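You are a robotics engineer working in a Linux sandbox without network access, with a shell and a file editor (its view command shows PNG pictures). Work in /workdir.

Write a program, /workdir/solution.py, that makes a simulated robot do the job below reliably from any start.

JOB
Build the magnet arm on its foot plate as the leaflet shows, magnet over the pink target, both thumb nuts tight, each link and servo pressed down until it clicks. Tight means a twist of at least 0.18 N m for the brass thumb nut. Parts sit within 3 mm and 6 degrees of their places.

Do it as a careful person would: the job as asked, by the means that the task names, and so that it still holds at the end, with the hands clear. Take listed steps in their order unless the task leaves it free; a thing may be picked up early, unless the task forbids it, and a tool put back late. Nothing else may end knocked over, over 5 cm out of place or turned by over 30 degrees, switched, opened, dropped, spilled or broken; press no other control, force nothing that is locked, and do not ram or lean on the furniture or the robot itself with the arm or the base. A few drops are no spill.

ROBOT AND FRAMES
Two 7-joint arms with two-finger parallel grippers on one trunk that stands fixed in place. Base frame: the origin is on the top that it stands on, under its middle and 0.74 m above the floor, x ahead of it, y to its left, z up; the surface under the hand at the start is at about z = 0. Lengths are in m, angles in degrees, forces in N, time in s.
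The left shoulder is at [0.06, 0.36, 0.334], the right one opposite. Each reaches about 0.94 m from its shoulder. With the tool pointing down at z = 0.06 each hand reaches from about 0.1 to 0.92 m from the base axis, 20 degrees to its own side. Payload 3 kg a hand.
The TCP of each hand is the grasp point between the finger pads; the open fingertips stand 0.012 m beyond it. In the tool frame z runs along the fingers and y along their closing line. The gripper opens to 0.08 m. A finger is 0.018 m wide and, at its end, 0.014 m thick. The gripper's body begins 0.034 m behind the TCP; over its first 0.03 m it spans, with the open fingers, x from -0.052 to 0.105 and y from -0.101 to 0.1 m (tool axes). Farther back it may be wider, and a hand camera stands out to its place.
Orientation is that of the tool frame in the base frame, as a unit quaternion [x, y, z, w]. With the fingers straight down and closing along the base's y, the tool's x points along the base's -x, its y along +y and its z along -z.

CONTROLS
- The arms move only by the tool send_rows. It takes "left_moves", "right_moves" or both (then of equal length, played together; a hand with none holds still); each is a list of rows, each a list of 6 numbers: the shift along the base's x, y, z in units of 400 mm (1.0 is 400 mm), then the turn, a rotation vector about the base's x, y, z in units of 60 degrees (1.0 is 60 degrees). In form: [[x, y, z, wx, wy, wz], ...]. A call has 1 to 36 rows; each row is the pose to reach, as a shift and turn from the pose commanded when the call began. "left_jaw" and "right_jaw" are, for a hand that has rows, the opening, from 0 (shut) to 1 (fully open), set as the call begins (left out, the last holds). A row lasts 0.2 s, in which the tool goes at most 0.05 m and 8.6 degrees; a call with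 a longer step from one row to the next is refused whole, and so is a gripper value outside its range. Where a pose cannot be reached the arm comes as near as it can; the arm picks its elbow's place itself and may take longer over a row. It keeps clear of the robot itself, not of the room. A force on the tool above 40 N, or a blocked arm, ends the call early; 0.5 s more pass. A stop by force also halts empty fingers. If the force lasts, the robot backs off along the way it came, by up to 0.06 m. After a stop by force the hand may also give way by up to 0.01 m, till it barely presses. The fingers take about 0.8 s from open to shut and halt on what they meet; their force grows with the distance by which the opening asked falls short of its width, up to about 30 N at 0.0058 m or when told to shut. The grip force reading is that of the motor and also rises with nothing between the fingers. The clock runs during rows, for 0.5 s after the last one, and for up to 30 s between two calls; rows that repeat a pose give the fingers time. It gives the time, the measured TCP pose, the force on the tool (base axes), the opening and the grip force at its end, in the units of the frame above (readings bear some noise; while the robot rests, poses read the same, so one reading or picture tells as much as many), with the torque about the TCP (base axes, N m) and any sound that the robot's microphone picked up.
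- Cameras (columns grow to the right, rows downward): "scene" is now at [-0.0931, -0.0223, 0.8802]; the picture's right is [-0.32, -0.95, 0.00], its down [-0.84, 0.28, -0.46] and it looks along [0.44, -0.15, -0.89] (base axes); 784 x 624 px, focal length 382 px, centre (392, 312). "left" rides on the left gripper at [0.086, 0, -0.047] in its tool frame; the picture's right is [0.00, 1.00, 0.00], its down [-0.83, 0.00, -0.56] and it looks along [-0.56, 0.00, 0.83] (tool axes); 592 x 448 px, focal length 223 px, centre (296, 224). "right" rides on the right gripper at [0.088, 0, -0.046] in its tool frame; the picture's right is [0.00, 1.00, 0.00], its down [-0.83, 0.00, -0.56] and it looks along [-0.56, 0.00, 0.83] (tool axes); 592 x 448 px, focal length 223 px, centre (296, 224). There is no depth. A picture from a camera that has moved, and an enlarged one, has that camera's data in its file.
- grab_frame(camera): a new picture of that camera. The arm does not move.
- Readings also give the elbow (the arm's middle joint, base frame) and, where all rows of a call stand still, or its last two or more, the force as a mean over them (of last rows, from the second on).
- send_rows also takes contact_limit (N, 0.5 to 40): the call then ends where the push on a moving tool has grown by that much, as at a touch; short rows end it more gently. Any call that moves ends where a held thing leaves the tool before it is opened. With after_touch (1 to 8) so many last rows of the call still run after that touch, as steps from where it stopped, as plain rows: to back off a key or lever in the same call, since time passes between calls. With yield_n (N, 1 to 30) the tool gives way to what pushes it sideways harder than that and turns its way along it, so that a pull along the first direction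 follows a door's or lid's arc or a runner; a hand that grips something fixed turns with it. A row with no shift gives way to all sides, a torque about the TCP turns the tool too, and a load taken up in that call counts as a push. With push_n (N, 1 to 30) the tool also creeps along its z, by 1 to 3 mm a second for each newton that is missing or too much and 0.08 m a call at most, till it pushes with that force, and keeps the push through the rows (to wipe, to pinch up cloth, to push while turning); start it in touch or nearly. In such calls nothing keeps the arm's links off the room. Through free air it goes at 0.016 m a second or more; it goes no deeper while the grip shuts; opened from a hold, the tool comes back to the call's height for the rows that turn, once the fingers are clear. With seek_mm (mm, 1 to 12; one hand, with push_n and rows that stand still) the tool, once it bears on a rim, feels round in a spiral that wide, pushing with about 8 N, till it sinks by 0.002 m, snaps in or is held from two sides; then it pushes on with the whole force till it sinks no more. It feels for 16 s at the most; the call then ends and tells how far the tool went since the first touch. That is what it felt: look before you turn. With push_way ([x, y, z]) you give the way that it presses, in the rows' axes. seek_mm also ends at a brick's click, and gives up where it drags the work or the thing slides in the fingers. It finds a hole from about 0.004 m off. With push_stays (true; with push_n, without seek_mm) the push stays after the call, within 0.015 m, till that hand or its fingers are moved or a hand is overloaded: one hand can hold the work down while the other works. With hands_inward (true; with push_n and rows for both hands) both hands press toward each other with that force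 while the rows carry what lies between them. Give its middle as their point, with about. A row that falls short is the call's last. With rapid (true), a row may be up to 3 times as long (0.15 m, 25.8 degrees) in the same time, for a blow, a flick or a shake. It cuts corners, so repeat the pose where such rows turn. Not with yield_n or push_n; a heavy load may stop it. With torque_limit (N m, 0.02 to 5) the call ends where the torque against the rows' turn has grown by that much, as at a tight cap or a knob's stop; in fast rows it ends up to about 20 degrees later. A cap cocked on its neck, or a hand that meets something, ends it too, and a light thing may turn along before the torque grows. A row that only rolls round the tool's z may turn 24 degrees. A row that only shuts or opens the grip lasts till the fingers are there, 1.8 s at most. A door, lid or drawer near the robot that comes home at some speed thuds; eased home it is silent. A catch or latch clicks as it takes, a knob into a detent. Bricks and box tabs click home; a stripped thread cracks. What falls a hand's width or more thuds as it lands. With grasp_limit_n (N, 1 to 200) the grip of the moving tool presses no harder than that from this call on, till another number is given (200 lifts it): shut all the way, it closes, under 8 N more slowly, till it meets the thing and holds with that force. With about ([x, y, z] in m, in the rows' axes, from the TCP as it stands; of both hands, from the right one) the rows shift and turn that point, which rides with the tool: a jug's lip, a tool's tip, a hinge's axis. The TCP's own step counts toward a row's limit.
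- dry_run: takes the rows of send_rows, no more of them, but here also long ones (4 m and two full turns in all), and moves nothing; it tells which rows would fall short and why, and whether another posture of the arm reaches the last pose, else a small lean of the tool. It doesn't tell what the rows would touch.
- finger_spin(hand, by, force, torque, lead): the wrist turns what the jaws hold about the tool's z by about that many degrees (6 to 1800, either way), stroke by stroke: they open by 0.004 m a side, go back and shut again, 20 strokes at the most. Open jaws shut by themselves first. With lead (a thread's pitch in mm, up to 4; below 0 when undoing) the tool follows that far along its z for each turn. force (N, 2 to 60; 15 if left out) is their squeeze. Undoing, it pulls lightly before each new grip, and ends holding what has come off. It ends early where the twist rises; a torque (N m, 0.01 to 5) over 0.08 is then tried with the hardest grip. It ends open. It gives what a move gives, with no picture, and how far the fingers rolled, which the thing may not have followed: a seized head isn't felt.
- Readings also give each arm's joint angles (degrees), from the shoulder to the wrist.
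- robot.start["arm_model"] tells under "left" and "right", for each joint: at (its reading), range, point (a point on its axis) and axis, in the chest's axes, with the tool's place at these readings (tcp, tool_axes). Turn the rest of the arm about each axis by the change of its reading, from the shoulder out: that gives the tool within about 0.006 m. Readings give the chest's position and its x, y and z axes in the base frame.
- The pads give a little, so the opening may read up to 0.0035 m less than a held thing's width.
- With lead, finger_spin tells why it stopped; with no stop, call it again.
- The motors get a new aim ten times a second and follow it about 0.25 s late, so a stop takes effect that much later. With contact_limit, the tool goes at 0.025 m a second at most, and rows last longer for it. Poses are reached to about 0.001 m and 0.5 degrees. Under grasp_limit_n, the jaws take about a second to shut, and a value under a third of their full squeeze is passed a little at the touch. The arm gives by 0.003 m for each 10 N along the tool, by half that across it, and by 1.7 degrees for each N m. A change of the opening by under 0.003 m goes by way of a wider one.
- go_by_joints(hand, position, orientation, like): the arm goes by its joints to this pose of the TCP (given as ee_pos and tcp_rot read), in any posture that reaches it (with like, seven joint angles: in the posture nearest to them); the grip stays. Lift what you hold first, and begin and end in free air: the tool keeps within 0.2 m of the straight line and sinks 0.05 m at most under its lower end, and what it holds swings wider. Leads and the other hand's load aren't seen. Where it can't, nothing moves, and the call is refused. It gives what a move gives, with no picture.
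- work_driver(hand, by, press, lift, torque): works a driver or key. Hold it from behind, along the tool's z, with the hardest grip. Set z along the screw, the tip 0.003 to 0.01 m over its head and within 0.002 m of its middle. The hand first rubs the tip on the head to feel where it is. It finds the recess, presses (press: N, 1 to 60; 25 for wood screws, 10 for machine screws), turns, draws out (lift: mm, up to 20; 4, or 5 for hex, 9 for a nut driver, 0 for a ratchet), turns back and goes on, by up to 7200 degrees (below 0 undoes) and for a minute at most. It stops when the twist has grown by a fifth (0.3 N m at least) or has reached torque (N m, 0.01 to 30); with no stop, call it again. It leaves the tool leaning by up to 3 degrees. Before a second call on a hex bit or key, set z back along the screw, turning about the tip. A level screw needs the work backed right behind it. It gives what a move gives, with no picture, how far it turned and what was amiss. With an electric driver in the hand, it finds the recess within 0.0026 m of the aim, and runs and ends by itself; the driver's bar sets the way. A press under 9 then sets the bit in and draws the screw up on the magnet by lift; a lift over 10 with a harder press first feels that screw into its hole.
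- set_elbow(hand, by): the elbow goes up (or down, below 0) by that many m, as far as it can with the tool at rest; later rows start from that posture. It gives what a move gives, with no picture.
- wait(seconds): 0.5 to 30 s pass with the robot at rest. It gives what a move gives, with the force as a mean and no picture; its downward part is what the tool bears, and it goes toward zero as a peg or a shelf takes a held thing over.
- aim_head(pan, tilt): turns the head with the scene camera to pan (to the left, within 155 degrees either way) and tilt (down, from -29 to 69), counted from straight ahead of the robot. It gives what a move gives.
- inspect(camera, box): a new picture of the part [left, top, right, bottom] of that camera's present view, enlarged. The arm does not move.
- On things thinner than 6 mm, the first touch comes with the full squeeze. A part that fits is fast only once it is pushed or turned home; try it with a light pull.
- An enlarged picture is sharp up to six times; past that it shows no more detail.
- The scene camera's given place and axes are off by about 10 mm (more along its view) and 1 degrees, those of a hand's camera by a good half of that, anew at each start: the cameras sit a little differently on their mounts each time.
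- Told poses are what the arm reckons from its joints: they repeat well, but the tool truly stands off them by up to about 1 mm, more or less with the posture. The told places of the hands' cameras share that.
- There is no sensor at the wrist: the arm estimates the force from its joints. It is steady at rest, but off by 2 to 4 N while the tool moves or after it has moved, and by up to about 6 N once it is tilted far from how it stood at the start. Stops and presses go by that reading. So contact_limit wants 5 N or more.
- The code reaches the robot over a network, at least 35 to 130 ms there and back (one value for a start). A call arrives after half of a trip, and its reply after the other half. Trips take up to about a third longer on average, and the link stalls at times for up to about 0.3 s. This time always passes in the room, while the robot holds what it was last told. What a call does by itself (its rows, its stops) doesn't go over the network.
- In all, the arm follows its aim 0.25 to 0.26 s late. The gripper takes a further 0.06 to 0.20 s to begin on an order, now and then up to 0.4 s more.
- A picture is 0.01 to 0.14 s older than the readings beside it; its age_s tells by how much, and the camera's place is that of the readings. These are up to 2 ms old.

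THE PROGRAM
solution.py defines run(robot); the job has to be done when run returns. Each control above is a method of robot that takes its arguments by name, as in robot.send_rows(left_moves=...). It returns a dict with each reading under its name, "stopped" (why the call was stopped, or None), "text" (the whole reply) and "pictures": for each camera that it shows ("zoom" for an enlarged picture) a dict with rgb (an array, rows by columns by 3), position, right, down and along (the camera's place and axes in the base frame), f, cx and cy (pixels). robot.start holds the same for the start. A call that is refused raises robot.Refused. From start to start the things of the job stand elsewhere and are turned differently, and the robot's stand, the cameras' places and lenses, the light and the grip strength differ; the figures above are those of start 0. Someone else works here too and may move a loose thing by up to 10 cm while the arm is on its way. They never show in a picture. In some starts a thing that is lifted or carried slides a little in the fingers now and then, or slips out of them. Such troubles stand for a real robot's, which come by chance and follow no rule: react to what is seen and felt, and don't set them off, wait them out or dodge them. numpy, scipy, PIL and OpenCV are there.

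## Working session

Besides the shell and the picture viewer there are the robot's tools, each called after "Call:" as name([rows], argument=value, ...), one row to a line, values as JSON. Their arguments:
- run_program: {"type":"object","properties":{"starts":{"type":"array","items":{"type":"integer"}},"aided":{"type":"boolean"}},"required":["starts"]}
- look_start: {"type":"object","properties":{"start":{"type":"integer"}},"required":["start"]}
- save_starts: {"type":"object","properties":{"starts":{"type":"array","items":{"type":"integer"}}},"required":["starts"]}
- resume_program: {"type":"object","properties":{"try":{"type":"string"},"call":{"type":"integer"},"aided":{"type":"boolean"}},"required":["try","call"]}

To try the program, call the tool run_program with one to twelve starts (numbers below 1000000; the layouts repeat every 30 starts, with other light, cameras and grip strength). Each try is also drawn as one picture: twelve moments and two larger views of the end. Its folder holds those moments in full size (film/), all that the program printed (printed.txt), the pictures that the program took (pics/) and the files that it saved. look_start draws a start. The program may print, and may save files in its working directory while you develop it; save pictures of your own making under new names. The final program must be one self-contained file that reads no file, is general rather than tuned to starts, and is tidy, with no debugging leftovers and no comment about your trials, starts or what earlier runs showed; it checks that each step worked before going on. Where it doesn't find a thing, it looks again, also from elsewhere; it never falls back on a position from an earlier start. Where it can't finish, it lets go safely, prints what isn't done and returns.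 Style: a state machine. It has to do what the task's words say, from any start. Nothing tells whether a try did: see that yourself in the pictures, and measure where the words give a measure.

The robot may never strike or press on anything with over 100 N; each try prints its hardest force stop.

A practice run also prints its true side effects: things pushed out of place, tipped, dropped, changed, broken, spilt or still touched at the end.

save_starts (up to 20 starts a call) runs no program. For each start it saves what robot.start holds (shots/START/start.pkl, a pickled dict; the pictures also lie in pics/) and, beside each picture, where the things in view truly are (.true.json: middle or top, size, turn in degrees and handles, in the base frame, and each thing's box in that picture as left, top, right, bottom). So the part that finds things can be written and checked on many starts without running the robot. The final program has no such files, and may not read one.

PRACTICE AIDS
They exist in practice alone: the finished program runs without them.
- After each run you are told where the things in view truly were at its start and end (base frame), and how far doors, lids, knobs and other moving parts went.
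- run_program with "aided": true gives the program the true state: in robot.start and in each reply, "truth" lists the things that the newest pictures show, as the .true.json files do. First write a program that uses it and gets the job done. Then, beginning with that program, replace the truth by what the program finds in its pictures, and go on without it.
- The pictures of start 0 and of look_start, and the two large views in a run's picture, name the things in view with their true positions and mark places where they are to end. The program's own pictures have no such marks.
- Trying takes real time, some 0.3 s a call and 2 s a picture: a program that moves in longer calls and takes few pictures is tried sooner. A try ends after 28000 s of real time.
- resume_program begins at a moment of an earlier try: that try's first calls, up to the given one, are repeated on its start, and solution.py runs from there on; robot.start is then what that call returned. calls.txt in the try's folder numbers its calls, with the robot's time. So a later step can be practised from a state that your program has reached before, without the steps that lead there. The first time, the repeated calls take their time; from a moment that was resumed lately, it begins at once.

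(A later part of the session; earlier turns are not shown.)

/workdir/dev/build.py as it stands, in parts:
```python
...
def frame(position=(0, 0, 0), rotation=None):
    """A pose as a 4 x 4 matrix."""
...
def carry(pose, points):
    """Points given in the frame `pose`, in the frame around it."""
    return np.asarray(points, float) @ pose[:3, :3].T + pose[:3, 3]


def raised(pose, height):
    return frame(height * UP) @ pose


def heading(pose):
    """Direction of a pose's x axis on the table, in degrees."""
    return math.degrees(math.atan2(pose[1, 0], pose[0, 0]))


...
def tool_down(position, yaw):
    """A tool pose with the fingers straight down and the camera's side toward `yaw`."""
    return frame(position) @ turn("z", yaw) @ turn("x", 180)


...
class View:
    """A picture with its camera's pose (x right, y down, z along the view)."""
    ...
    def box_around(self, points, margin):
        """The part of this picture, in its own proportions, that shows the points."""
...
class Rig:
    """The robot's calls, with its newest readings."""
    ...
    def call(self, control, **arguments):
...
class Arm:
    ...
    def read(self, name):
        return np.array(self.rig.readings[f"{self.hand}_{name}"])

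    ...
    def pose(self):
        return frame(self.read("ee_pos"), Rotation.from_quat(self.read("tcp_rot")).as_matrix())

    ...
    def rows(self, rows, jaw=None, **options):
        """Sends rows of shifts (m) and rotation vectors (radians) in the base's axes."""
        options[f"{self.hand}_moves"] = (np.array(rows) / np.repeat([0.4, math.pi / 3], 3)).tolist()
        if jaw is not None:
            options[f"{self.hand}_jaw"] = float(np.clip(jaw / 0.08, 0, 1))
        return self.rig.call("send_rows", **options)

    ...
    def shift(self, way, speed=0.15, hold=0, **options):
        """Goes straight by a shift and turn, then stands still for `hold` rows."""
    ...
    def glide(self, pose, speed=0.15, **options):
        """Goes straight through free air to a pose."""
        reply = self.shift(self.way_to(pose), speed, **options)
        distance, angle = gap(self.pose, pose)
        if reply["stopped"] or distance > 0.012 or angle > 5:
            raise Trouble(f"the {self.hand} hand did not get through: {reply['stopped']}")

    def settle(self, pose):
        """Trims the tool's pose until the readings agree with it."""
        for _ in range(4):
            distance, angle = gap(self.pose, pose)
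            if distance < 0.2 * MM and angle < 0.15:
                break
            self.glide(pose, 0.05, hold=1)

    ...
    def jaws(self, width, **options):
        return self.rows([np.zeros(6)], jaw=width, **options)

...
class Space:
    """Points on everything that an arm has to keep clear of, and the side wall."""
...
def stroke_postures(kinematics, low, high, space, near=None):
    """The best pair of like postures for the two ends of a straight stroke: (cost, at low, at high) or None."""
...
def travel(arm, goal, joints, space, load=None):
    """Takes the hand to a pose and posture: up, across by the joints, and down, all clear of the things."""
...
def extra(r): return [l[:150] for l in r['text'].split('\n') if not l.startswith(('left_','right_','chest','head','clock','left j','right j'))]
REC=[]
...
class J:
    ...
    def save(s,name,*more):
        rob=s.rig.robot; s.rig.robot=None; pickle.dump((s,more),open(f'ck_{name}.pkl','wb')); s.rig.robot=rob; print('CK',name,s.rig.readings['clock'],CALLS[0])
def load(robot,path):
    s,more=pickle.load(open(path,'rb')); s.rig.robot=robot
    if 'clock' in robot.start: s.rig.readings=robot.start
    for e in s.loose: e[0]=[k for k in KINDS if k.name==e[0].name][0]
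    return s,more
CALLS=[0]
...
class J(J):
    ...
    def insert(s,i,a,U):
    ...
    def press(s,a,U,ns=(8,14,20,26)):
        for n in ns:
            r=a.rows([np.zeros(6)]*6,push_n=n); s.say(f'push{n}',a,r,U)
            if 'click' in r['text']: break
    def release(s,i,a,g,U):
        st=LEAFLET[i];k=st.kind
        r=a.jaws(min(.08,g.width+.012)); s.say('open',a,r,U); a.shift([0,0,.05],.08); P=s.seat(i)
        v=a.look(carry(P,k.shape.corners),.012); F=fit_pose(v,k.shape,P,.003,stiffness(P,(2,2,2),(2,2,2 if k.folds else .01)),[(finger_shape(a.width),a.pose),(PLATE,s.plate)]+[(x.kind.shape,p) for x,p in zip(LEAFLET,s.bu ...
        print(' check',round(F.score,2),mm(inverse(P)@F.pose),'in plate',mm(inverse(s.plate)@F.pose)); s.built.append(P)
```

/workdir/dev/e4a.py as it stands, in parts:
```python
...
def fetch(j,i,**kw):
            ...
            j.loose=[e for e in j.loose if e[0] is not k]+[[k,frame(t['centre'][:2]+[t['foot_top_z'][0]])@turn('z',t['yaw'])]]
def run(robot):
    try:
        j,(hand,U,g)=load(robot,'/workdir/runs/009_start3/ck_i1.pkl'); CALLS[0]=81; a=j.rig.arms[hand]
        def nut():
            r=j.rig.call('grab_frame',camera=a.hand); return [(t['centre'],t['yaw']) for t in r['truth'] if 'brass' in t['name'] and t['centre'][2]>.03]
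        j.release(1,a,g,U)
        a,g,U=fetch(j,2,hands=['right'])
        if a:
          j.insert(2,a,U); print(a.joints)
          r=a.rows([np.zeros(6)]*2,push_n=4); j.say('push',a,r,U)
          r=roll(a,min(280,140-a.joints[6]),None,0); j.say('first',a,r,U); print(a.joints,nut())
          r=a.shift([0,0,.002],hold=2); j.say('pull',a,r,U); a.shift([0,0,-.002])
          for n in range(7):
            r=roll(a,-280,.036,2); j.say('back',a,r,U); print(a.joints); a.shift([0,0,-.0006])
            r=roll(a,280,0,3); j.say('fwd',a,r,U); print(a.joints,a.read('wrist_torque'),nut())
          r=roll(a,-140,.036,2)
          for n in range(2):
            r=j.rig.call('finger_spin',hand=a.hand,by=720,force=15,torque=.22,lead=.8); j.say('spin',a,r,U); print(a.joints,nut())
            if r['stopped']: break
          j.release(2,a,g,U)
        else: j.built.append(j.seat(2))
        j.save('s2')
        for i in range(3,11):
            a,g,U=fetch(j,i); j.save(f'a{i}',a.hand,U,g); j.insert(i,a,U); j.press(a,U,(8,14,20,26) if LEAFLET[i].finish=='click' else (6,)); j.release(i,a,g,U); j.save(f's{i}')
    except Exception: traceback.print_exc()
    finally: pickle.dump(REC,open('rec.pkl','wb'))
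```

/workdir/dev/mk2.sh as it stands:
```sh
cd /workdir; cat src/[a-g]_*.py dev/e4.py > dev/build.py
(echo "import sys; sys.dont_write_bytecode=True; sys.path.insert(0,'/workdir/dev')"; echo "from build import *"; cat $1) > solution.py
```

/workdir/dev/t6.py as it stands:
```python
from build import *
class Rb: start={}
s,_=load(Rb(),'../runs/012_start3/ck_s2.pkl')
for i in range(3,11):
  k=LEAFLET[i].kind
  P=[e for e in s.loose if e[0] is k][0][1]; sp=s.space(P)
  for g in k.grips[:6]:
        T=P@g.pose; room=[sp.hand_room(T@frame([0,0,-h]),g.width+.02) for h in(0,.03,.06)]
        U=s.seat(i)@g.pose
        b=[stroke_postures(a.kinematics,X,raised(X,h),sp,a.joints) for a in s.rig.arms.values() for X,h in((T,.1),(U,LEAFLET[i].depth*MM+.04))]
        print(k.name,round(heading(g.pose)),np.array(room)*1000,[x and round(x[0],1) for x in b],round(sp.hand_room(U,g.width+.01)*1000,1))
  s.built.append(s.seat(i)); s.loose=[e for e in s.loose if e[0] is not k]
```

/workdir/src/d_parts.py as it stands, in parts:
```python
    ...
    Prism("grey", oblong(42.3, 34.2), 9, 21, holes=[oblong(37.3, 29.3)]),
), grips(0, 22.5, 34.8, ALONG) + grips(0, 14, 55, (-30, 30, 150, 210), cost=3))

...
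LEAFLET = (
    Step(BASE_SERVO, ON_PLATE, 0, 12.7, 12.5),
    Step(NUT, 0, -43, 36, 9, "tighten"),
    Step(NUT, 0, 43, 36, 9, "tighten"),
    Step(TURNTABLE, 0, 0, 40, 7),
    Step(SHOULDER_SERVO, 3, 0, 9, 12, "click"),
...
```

```bash
cd /workdir; sed -i 's/(-30, 30, 150, 210), cost=3/(-45, -25, 25, 45, 135, 155, 205, 225), cost=3/' src/d_parts.py; python3 - <<'E'
s=open('dev/e4a.py').read()
s=s[:s.index('def run(')]+'''def run(robot):
    try:
        j,_=load(robot,'/workdir/runs/012_start3/ck_s2.pkl'); CALLS[0]=143; a=j.rig.arms['right']
        def nut():
            r=j.rig.call('grab_frame',camera=a.hand); return [(t['centre'],t['yaw']) for t in r['truth'] if 'brass' in t['name'] and t['centre'][2]>.03]
        def slow(deg,n,**o):
            h=heading(a.pose); r=a.rows([np.r_[0,0,0,0,0,-math.radians(deg)*(k+1)/n] for k in range(n)],**o)
            print('turn',deg,o,round((h-heading(a.pose)+180)%360-180,1),a.read('wrist_torque'),a.width,extra(r),nut())
        for t in (.05,.1,.15): slow(30,10,torque_limit=t); a.shift([0,0,0,0,0,.5])
        a.glide(frame([.354,.037,.0665],a.pose[:3,:3]),.05); a.settle(frame([.354,.037,.0665],a.pose[:3,:3]))
        for t in (.15,.2,.25,.3,.4,.5,.7):
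            a.jaws(0); slow(30,10,torque_limit=t); a.jaws(.036); a.shift([0,0,0,0,0,.3])
        a.shift([0,0,.05])
        for i in range(3,11):
            a,g,U=fetch(j,i); j.save(f'a{i}',a.hand,U,g); j.insert(i,a,U); j.press(a,U,(8,14,20,26) if LEAFLET[i].finish=='click' else (6,)); j.release(i,a,g,U); j.save(f's{i}')
    except Exception: traceback.print_exc()
    finally: pickle.dump(REC,open('rec.pkl','wb'))
'''
open('dev/e4a.py','w').write(s)
E
sh dev/mk2.sh dev/e4a.py && cd dev && python3 t6.py | head -10
```

```text
grey turntable 0 [-18.03  -3.3   22.91] [np.float64(3.2), np.float64(8.2), np.float64(14.4), np.float64(1.4)] 14.0
grey turntable 180 [-18.03  -3.3   22.91] [np.float64(2.1), np.float64(1.9), np.float64(14.1), np.float64(5.4)] 14.0
grey turntable -45 [-4.37 -4.37 16.67] [np.float64(7.0), np.float64(1.9), np.float64(14.1), np.float64(1.2)] 6.5
grey turntable -25 [-24.89 -11.8   11.61] [np.float64(4.4), np.float64(2.2), np.float64(14.3), np.float64(1.1)] 10.5
grey turntable 25 [-2.   12.23 18.6 ] [np.float64(2.9), np.float64(3.8), np.float64(14.7), np.float64(1.6)] 10.4
grey turntable 45 [ 0.02 16.76 25.3 ] [np.float64(2.7), np.float64(2.8), np.float64(14.7), np.float64(1.8)] 6.5
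shoulder servo 90 [38.   66.11 85.5 ] [np.float64(10.3), np.float64(2.4), np.float64(2.1), np.float64(2.3)] 16.1
shoulder servo -90 [38.   62.34 81.27] [np.float64(9.6), np.float64(1.8), np.float64(3.1), np.float64(1.6)] 16.1
shoulder servo 0 [38.   61.79 81.22] [np.float64(9.6), np.float64(9.1), np.float64(8.0), np.float64(1.4)] 17.2
shoulder servo 180 [38.   61.79 81.22] [np.float64(10.2), np.float64(1.8), np.float64(2.2), np.float64(5.7)] 17.2
```

Call:
resume_program(try="runs/012_start3", call=143, aided=true)

```text
start 3: the program ran to its end; ended at 788 s after 178 calls; force stops 2, the hardest at 42 N; side effects: none; picture: runs/013_start3/film.png
truly, at the start (base frame, m): base servo middle [0.433, 0.021, 0.024], turned -102.0 degrees; red magnet coil middle [0.355, 0.286, 0.027], turned -167.0 degrees; steel magnet core middle [0.181, -0.16, 0.047], turned 102.0 degrees; brass thumb nut middle [0.245, 0.124, 0.008], turned -5.0 degrees; brass thumb nut middle [0.272, -0.016, 0.008], turned 23.0 degrees; grey turntable middle [0.265, -0.156, 0.011], turned -70.0 degrees; shoulder servo middle [0.178, 0.069, 0.026], turned 122.0 degrees; red link middle [0.29, -0.311, 0.055], turned -151.0 degrees; elbow servo middle [0.347, -0.196, 0.021], turned -21.0 degrees; yellow link middle [0.123, 0.174, 0.018], turned 11.0 degrees; blue magnet bracket middle [0.438, -0.288, 0.006], turned -177.0 degrees; magnet arm leaflet middle [0.587, -0.008, 0.133], turned -86.0 degrees
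truly, at the end (base frame, m): base servo middle [0.354, 0.08, 0.037], turned -90.0 degrees; red magnet coil middle [0.355, 0.286, 0.027], turned -167.0 degrees; steel magnet core middle [0.181, -0.16, 0.047], turned 102.0 degrees; brass thumb nut middle [0.354, 0.123, 0.057], turned -30.0 degrees; brass thumb nut middle [0.354, 0.037, 0.057], turned -64.0 degrees; grey turntable middle [0.424, 0.078, 0.011], turned -91.0 degrees; shoulder servo middle [0.196, 0.08, 0.018], turned 90.0 degrees; red link middle [0.355, 0.081, 0.105], turned -90.0 degrees; elbow servo middle [0.355, 0.081, 0.169], turned -91.0 degrees; yellow link middle [0.123, 0.174, 0.018], turned 11.0 degrees; blue magnet bracket middle [0.438, -0.288, 0.006], turned -177.0 degrees
.12]), array([-0.1 ,  0.02, -0.21]))
CK a6 743.0 286
   pre 747.6 off [-0.87  0.77 15.15] [-0.02 -0.21 -0.19] F [-1.3 -0.7  0.4] w 0.0297 ['stops so far: 2, the hardest at 42 N']
   mouth 749.5 off [-0.37  0.28  6.05] [-0.02 -0.21 -0.08] F [-0.1 -1.3  2. ] w 0.0297 ['stops so far: 2, the hardest at 42 N']
   slide 750.7 off [-0.27  0.68 -2.05] [-0.02 -0.21 -0.08] F [-0.2 -0.5  1. ] w 0.0297 ['stops so far: 2, the hardest at 42 N']
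   push8 752.5 off [ -0.57   0.47 -10.95] [-0.02 -0.21 -0.08] F [ 0.2 -0.4  1.7] w 0.0297 ['stops so far: 2, the hardest at 42 N']
   push14 754.4 off [ -0.47   0.37 -27.55] [-0.02 -0.21 -0.08] F [-0.4 -0.8  2.1] w 0.0297 ['stops so far: 2, the hardest at 42 N']
   push20 756.2 off [  0.23   1.38 -36.55] [-0.02 -0.09 -0.19] F [-0.7  1.9 19.7] w 0.0297 ['heard: snap', 'stops so far: 2, the hardest at 42 N']
   push26 758.0 off [  0.53   1.78 -36.65] [ 0.09 -0.21 -0.19] F [-2.4  2.5 23. ] w 0.0297 ['stops so far: 2, the hardest at 42 N']
   open 760.4 off [  0.63   1.78 -36.55] [-0.02 -0.21 -0.19] F [0.8 1.  1.7] w 0.0416 ['stops so far: 2, the hardest at 42 N']
 check 0.18 (array([-1.93,  1.89,  2.77]), array([ 3.98,  0.22, -1.77])) in plate (array([ -1.93,   1.89, 187.47]), array([ 3.98,  0.22, -1.77]))
CK s6 761.9 300
plan yellow link right 8.2 0 0 0.014 0.0051 roll 0
TROUBLE 771.0 go_by_joints was refused: it found no way there; nothing moved ['stops so far: 2, the hardest at 42 N']
{'name': 'yellow link', 'centre': [0.123, 0.174, 0.018], 'size': [0.142, 0.029, 0.036], 'yaw': 11.0, 'tilt': 0, 'foot_top_z': [0.0, 0.036]}
plan yellow link right 8.2 0 0 0.014 0.0051 roll 0
TROUBLE 777.5 go_by_joints was refused: it found no way there; nothing moved ['stops so far: 2, the hardest at 42 N']
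{'name': 'yellow link', 'centre': [0.123, 0.174, 0.018], 'size': [0.142, 0.029, 0.036], 'yaw': 11.0, 'tilt': 0, 'foot_top_z': [0.0, 0.036]}
plan yellow link right 8.2 0 0 0.014 0.0051 roll 0
TROUBLE 784.1 go_by_joints was refused: it found no way there; nothing moved ['stops so far: 2, the hardest at 42 N']
{'name': 'yellow link', 'centre': [0.123, 0.174, 0.018], 'size': [0.142, 0.029, 0.036], 'yaw': 11.0, 'tilt': 0, 'foot_top_z': [0.0, 0.036]}
Traceback (most recent call last):
  File "solution.py", line 33, in run
    a,g,U=fetch(j,i); j.save(f'a{i}',a.hand,U,g); j.insert(i,a,U); j.press(a,U,(8,14,20,26) if LEAFLET[i].finish=='click' else (6,)); j.release(i,a,g,U); j.save(f's{i}')
    ^^^^^
TypeError: cannot unpack non-iterable NoneType object
```

```bash
cd /workdir; cat runs/013*/printed.txt | cut -c1-230 | sed 's/array//g' | head -120
```

```text
turn 30 {'torque_limit': 0.05} 29.0 [ 0.1  -0.22  0.13] 0.0381 ['stopped in row 10 (right hand): the torque grew by the amount asked; the commanded pose is now the measured one'] [([0.354, 0.123, 0.057], -30.0), ([0.354, 0.037, 0.
turn 30 {'torque_limit': 0.1} 30.0 [ 0.25 -0.11  0.15] 0.0381 [] [([0.354, 0.123, 0.057], -30.0), ([0.354, 0.037, 0.057], -57.0)]
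turn 30 {'torque_limit': 0.15} 30.3 [ 0.23 -0.47  0.12] 0.0381 [] [([0.354, 0.123, 0.057], -30.0), ([0.354, 0.037, 0.057], -57.0)]
turn 30 {'torque_limit': 0.15} 1.3 [ 0.19 -0.15 -0.02] 0.0248 ['stopped in row 2 (right hand): the torque grew by the amount asked; the commanded pose is now the measured one'] [([0.354, 0.123, 0.057], -30.0), ([0.354, 0.037, 0.05
turn 30 {'torque_limit': 0.2} 1.5 [ 0.2  -0.23  0.08] 0.0252 ['stopped in row 2 (right hand): the torque grew by the amount asked; the commanded pose is now the measured one'] [([0.354, 0.123, 0.057], -30.0), ([0.354, 0.037, 0.057
turn 30 {'torque_limit': 0.25} 5.5 [ 0.38 -0.08 -0.06] 0.0248 ['stopped in row 3 (right hand): the torque grew by the amount asked; the commanded pose is now the measured one'] [([0.354, 0.123, 0.057], -30.0), ([0.354, 0.037, 0.05
turn 30 {'torque_limit': 0.3} 23.7 [ 0.25 -0.25  0.12] 0.0248 ['stopped in row 9 (right hand): the torque grew by the amount asked; the commanded pose is now the measured one'] [([0.354, 0.123, 0.057], -30.0), ([0.354, 0.037, 0.05
turn 30 {'torque_limit': 0.4} 29.6 [ 0.23 -0.23  0.21] 0.0252 [] [([0.354, 0.123, 0.057], -30.0), ([0.354, 0.037, 0.057], -62.0)]
turn 30 {'torque_limit': 0.5} 30.2 [ 0.19 -0.1   0.01] 0.0248 [] [([0.354, 0.123, 0.057], -30.0), ([0.354, 0.037, 0.057], -63.0)]
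turn 30 {'torque_limit': 0.7} 29.4 [ 0.08 -0.04  0.36] 0.0248 [] [([0.354, 0.123, 0.057], -30.0), ([0.354, 0.037, 0.057], -64.0)]
plan grey turntable left 16.2 -155 0 0.0048 0.0104 roll 8
 seen 0.71 (([1.7 , 0.29, 0.66]), ([ 0.03, -0.31,  0.05]))
 down stopped in row 6 (left hand): the force on the tool changed by as much as was asked; the commanded pose now lies on the row's line, as far along as the tool got (([ 0.  ,  0.38, -5.34]), ([-0.13,  0.1 ,  0.03]))
 width 0.0458 31.7 0.055 [ 0.4 -1.7  2.5] []
 held 0.25 (([-1.32, -1.96, -0.99]), ([-0.84,  2.07,  0.8 ])) base 0.69 717 (([1.77, 0.31, 0.45]), ([0.13, 0.1 , 0.44]))
CK a3 631.1 207
   pre 636.0 off [-0.3   0.01 14.79] [-0.15 -0.59 -0.16] F [ 0.1 -1.4  4.4] w 0.0451 ['stops so far: 1, the hardest at 42 N', 'stopped in row 1 (left hand): the force on the tool passed its limit at 42 N (the readings are from aft
   mouth 637.1 off [-0.6   0.01 14.79] [-0.13 -0.33 -0.16] F [-0.2 -0.4  2.6] w 0.0451 ['stops so far: 1, the hardest at 42 N', "stopped in row 2 (left hand): the force on the tool changed by as much as was asked; the commanded po
   seek 643.8 off [-3.    0.5  14.49] [ 0.07 -0.7  -1.91] F [0.3 0.1 2.9] w 0.0451 ['the left tool went since the first touch: [0.0006, 0.0021, -0.0002]', 'stops so far: 2, the hardest at 42 N', 'stopped in row 2 (left hand): the 
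   push6 645.8 off [-3.    0.7  14.39] [ 0.01 -0.79 -1.91] F [-1.6  0.7  8. ] w 0.0451 ['stops so far: 2, the hardest at 42 N']
   open 647.3 off [-3.    0.7  14.49] [-0.03 -0.64 -1.81] F [-0.7 -0.8  0.6] w 0.0672 ['stops so far: 2, the hardest at 42 N']
 check 0.16 (([ 2.67,  0.58, -6.24]), ([0.71, 2.34, 3.07])) in plate (([ 2.67,  0.58, 46.46]), ([0.71, 2.34, 3.07]))
CK s3 648.7 218
plan shoulder servo right 3.7 90 1 0.038 0.0161 roll 0
 seen 0.73 (([ 0.14,  0.06, -0.44]), ([ 0.63, -0.08,  0.04]))
 down None (([-0.74,  0.4 ,  0.35]), ([-0.1 ,  0.03, -0.12]))
 width 0.0357 31.8 0.036000000000000004 [-1.  -0.2 -0.4] ['stops so far: 2, the hardest at 42 N']
 held 0.68 (([ 0.09, -1.1 ,  0.66]), ([-0.42,  0.12, -0.79])) base 0.16 1004 (([ 0.94, -2.28, -0.13]), ([0.05, 0.12, 0.64]))
CK a4 668.4 232
   pre 671.4 off [-0.13 -0.14 15.23] [-0.17 -0.23 -0.13] F [-0.7 -0.7 -0.9] w 0.0357 ['stops so far: 2, the hardest at 42 N']
   mouth 673.2 off [ 0.07 -0.13  6.23] [-0.17 -0.23 -0.13] F [ 0.4 -0.3 -1.4] w 0.0357 ['stops so far: 2, the hardest at 42 N']
   slide 674.7 off [ 0.07  0.27 -1.37] [-0.17 -0.23 -0.13] F [-0.6 -0.9 -1.5] w 0.0357 ['stops so far: 2, the hardest at 42 N', "stopped in row 3 (right hand): the force on the tool changed by as much as was asked; the commanded p
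   push8 676.5 off [-0.24  0.66 -1.37] [-0.06 -0.    0.33] F [-1.5 -1.   6.6] w 0.0357 ['stops so far: 2, the hardest at 42 N']
   push14 678.4 off [-0.64  0.86 -1.47] [-0.06 -0.    0.21] F [-2.4 -3.  13.5] w 0.0357 ['stops so far: 2, the hardest at 42 N']
   push20 680.2 off [-1.14  1.06 -1.47] [0.06 0.   0.21] F [-1.8 -5.  18.9] w 0.0357 ['stops so far: 2, the hardest at 42 N']
   push26 682.0 off [-1.54  1.36 -1.57] [-0.06 -0.    0.21] F [-4.7 -5.2 25.6] w 0.0357 ['stops so far: 2, the hardest at 42 N']
   open 684.0 off [-1.54  1.36 -1.57] [-0.17 -0.    0.21] F [ 0.7 -0.8 -0.9] w 0.0476 ['stops so far: 2, the hardest at 42 N']
 check 0.21 (([ 2.37,  2.08, -3.94]), ([ 2.49, -0.21,  1.73])) in plate (([ 2.37,  2.08, 57.76]), ([ 2.49, -0.21,  1.73]))
CK s4 685.4 244
plan red link left 3.8 180 0 0.0889 0.0626 roll 0
 seen 0.8 (([1.55, 1.53, 0.7 ]), ([ 0.17, -0.24, -0.1 ]))
 down None (([-0.23,  0.19,  1.1 ]), ([ 0.29, -0.2 ,  0.29]))
 width 0.0347 31.7 0.0348 [-1.1  0.   1.6] ['stops so far: 2, the hardest at 42 N']
 held 0.78 (([-0.58, -1.59,  0.7 ]), ([-0.96,  0.27, -0.32])) base 0.19 238 (([-0.15, -0.39, -0.37]), ([ 0.7 , -0.07, -0.07]))
CK a5 706.0 259
   pre 709.0 off [ 0.09  0.14 29.46] [-0.07  0.05  0.2 ] F [0.3 0.5 2.8] w 0.0347 ['stops so far: 2, the hardest at 42 N']
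   mouth 710.8 off [ 0.19  0.15 19.86] [-0.07  0.05  0.2 ] F [ 0.9 -1.   1.5] w 0.0347 ['stops so far: 2, the hardest at 42 N']
   slide 713.0 off [-0.51 -0.26 -2.04] [-0.07  0.05  0.2 ] F [ 0.6 -0.6  2.3] w 0.0347 ['stops so far: 2, the hardest at 42 N']
   push8 714.9 off [ 0.09  0.34 -9.24] [-0.07  0.05  0.2 ] F [ 0.  -0.9  1.5] w 0.0347 ['stops so far: 2, the hardest at 42 N']
   push14 716.8 off [ -0.01   0.44 -25.74] [-0.07  0.05  0.2 ] F [0.8 0.2 0.8] w 0.0347 ['stops so far: 2, the hardest at 42 N']
   push20 718.6 off [  0.79   1.55 -36.24] [-0.4   0.38  0.2 ] F [-2.9  3.6 20. ] w 0.0347 ['stops so far: 2, the hardest at 42 N']
   push26 720.4 off [  1.48   1.95 -36.44] [-0.48 -0.03  0.03] F [-3.3  4.5 24.1] w 0.0347 ['stops so far: 2, the hardest at 42 N']
   open 722.9 off [  1.58   1.95 -36.34] [-0.48 -0.03  0.03] F [-0.1 -0.9  0.4] w 0.0465 ['stops so far: 2, the hardest at 42 N']
 check 0.4 (([-0.02,  0.22, -2.19]), ([-0.05,  0.11, -0.09])) in plate (([-0.02,  0.22, 85.51]), ([-0.05,  0.11, -0.09]))
CK s5 724.3 271
plan elbow servo left 3.5 90 0 0.029 0.0073 roll 0
 seen 0.75 (([ 1.31, -2.72, -0.39]), ([ 0.32,  0.02, -0.13]))
 down None (([ 0.11,  0.07, -0.09]), ([-0.02,  0.09, -0.03]))
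 width 0.0294 31.9 0.03 [0.1 0.6 1. ] ['stops so far: 2, the hardest at 42 N']
 held 0.67 (([1.94, 2.04, 0.51]), ([-0.27, -0.1 ,  0.17])) base 0.11 606 (([ 0.46, -1.31, -0.12]), ([-0.1 ,  0.02, -0.21]))
CK a6 743.0 286
   pre 747.6 off [-0.87  0.77 15.15] [-0.02 -0.21 -0.19] F [-1.3 -0.7  0.4] w 0.0297 ['stops so far: 2, the hardest at 42 N']
   mouth 749.5 off [-0.37  0.28  6.05] [-0.02 -0.21 -0.08] F [-0.1 -1.3  2. ] w 0.0297 ['stops so far: 2, the hardest at 42 N']
   slide 750.7 off [-0.27  0.68 -2.05] [-0.02 -0.21 -0.08] F [-0.2 -0.5  1. ] w 0.0297 ['stops so far: 2, the hardest at 42 N']
   push8 752.5 off [ -0.57   0.47 -10.95] [-0.02 -0.21 -0.08] F [ 0.2 -0.4  1.7] w 0.0297 ['stops so far: 2, the hardest at 42 N']
   push14 754.4 off [ -0.47   0.37 -27.55] [-0.02 -0.21 -0.08] F [-0.4 -0.8  2.1] w 0.0297 ['stops so far: 2, the hardest at 42 N']
   push20 756.2 off [  0.23   1.38 -36.55] [-0.02 -0.09 -0.19] F [-0.7  1.9 19.7] w 0.0297 ['heard: snap', 'stops so far: 2, the hardest at 42 N']
   push26 758.0 off [  0.53   1.78 -36.65] [ 0.09 -0.21 -0.19] F [-2.4  2.5 23. ] w 0.0297 ['stops so far: 2, the hardest at 42 N']
   open 760.4 off [  0.63   1.78 -36.55] [-0.02 -0.21 -0.19] F [0.8 1.  1.7] w 0.0416 ['stops so far: 2, the hardest at 42 N']
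 check 0.18 (([-1.93,  1.89,  2.77]), ([ 3.98,  0.22, -1.77])) in plate (([ -1.93,   1.89, 187.47]), ([ 3.98,  0.22, -1.77]))
CK s6 761.9 300
plan yellow link right 8.2 0 0 0.014 0.0051 roll 0
TROUBLE 771.0 go_by_joints was refused: it found no way there; nothing moved ['stops so far: 2, the hardest at 42 N']
{'name': 'yellow link', 'centre': [0.123, 0.174, 0.018], 'size': [0.142, 0.029, 0.036], 'yaw': 11.0, 'tilt': 0, 'foot_top_z': [0.0, 0.036]}
plan yellow link right 8.2 0 0 0.014 0.0051 roll 0
TROUBLE 777.5 go_by_joints was refused: it found no way there; nothing moved ['stops so far: 2, the hardest at 42 N']
{'name': 'yellow link', 'centre': [0.123, 0.174, 0.018], 'size': [0.142, 0.029, 0.036], 'yaw': 11.0, 'tilt': 0, 'foot_top_z': [0.0, 0.036]}
plan yellow link right 8.2 0 0 0.014 0.0051 roll 0
TROUBLE 784.1 go_by_joints was refused: it found no way there; nothing moved ['stops so far: 2, the hardest at 42 N']
{'name': 'yellow link', 'centre': [0.123, 0.174, 0.018], 'size': [0.142, 0.029, 0.036], 'yaw': 11.0, 'tilt': 0, 'foot_top_z': [0.0, 0.036]}
Traceback (most recent call last):
  File "solution.py", line 33, in run
    a,g,U=fetch(j,i); j.save(f'a{i}',a.hand,U,g); j.insert(i,a,U); j.press(a,U,(8,14,20,26) if LEAFLET[i].finish=='click' else (6,)); j.release(i,a,g,U); j.save(f's{i}')
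    ^^^^^
TypeError: cannot unpack non-iterable NoneType object
```

```bash
cd /workdir; cat > dev/e5.py <<'E'
import traceback
def run(robot):
    D=[]
    try:
        rig=Rig(robot); L,R=rig.arms['left'],rig.arms['right']
        def shot(tag,cam,box=None):
            r=rig.call('grab_frame',camera=cam) if box is None else rig.call('inspect',camera=cam,box=[int(b) for b in box])
            p=dict(r['pictures'][cam if box is None else 'zoom']); v=View(p); p['rgb']=cv2.imencode('.png',p['rgb'])[1]
            a=rig.arms.get(cam)
            D.append(dict(tag=tag,cam=cam,pic=p,truth=r.get('truth'),tool=a and a.pose,width=a and a.width,joints={h:x.joints for h,x in rig.arms.items()},widths={h:x.width for h,x in rig.arms.items()})); return v
        Y,Z=np.meshgrid(np.arange(-.6,.8,.02),np.arange(0,.27,.02)); sp=Space(np.c_[.48+Z.ravel()*.5,Y.ravel(),Z.ravel()],-.515)
        def go(a,T): travel(a,T,stroke_postures(a.kinematics,T,T,sp,a.joints)[2],sp)
        park=lambda a:tool_down([0.42,0.38 if a is L else -0.33,0.62],180)
        for a in (L,R): a.glide(raised(a.pose,.08))
        for a in (L,R): go(a,park(a))
        rig.call('aim_head',pan=0,tilt=62)
        v=shot('head','scene')
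        for y in (.33,0,-.33,-.55):
            shot('headtile','scene',v.box_around(np.array([[x,y+d,0] for x in (.03,.53) for d in (-.2,.2)]),0))
        ly=[t['centre'][1] for t in D[0]['truth'] if t['name']=='magnet arm leaflet'][0]
        for a,s in ((L,1),(R,-1)):
            T=tool_down([.44,ly+s*.17,.40],s*25) ; go(a,T)
            v=shot('wide',a.hand)
            for b in ((0,0,330,250),(262,0,592,250),(131,90,461,340)): shot('tile',a.hand,b)
            shot('fingers',a.hand,v.box_around(carry(a.pose,np.array([[x,y,z] for x in(-.01,.01) for y in(-.056,.056) for z in(-.02,.012)])),.006))
            a.jaws(.03); a.jaws(.03)
            shot('fingers',a.hand,v.box_around(carry(a.pose,np.array([[x,y,z] for x in(-.01,.01) for y in(-.031,.031) for z in(-.02,.012)])),.006))
            a.jaws(.08)
            T=tool_down([.33,ly+s*.06,.22],180-s*50); go(a,T); v=shot('near',a.hand)
            go(a,park(a))
    except Exception: traceback.print_exc()
    finally: pickle.dump(D,open('data.pkl','wb'))
E
sh dev/mk2.sh dev/e5.py && python3 -c "import solution"
```

```text
(no output)
```

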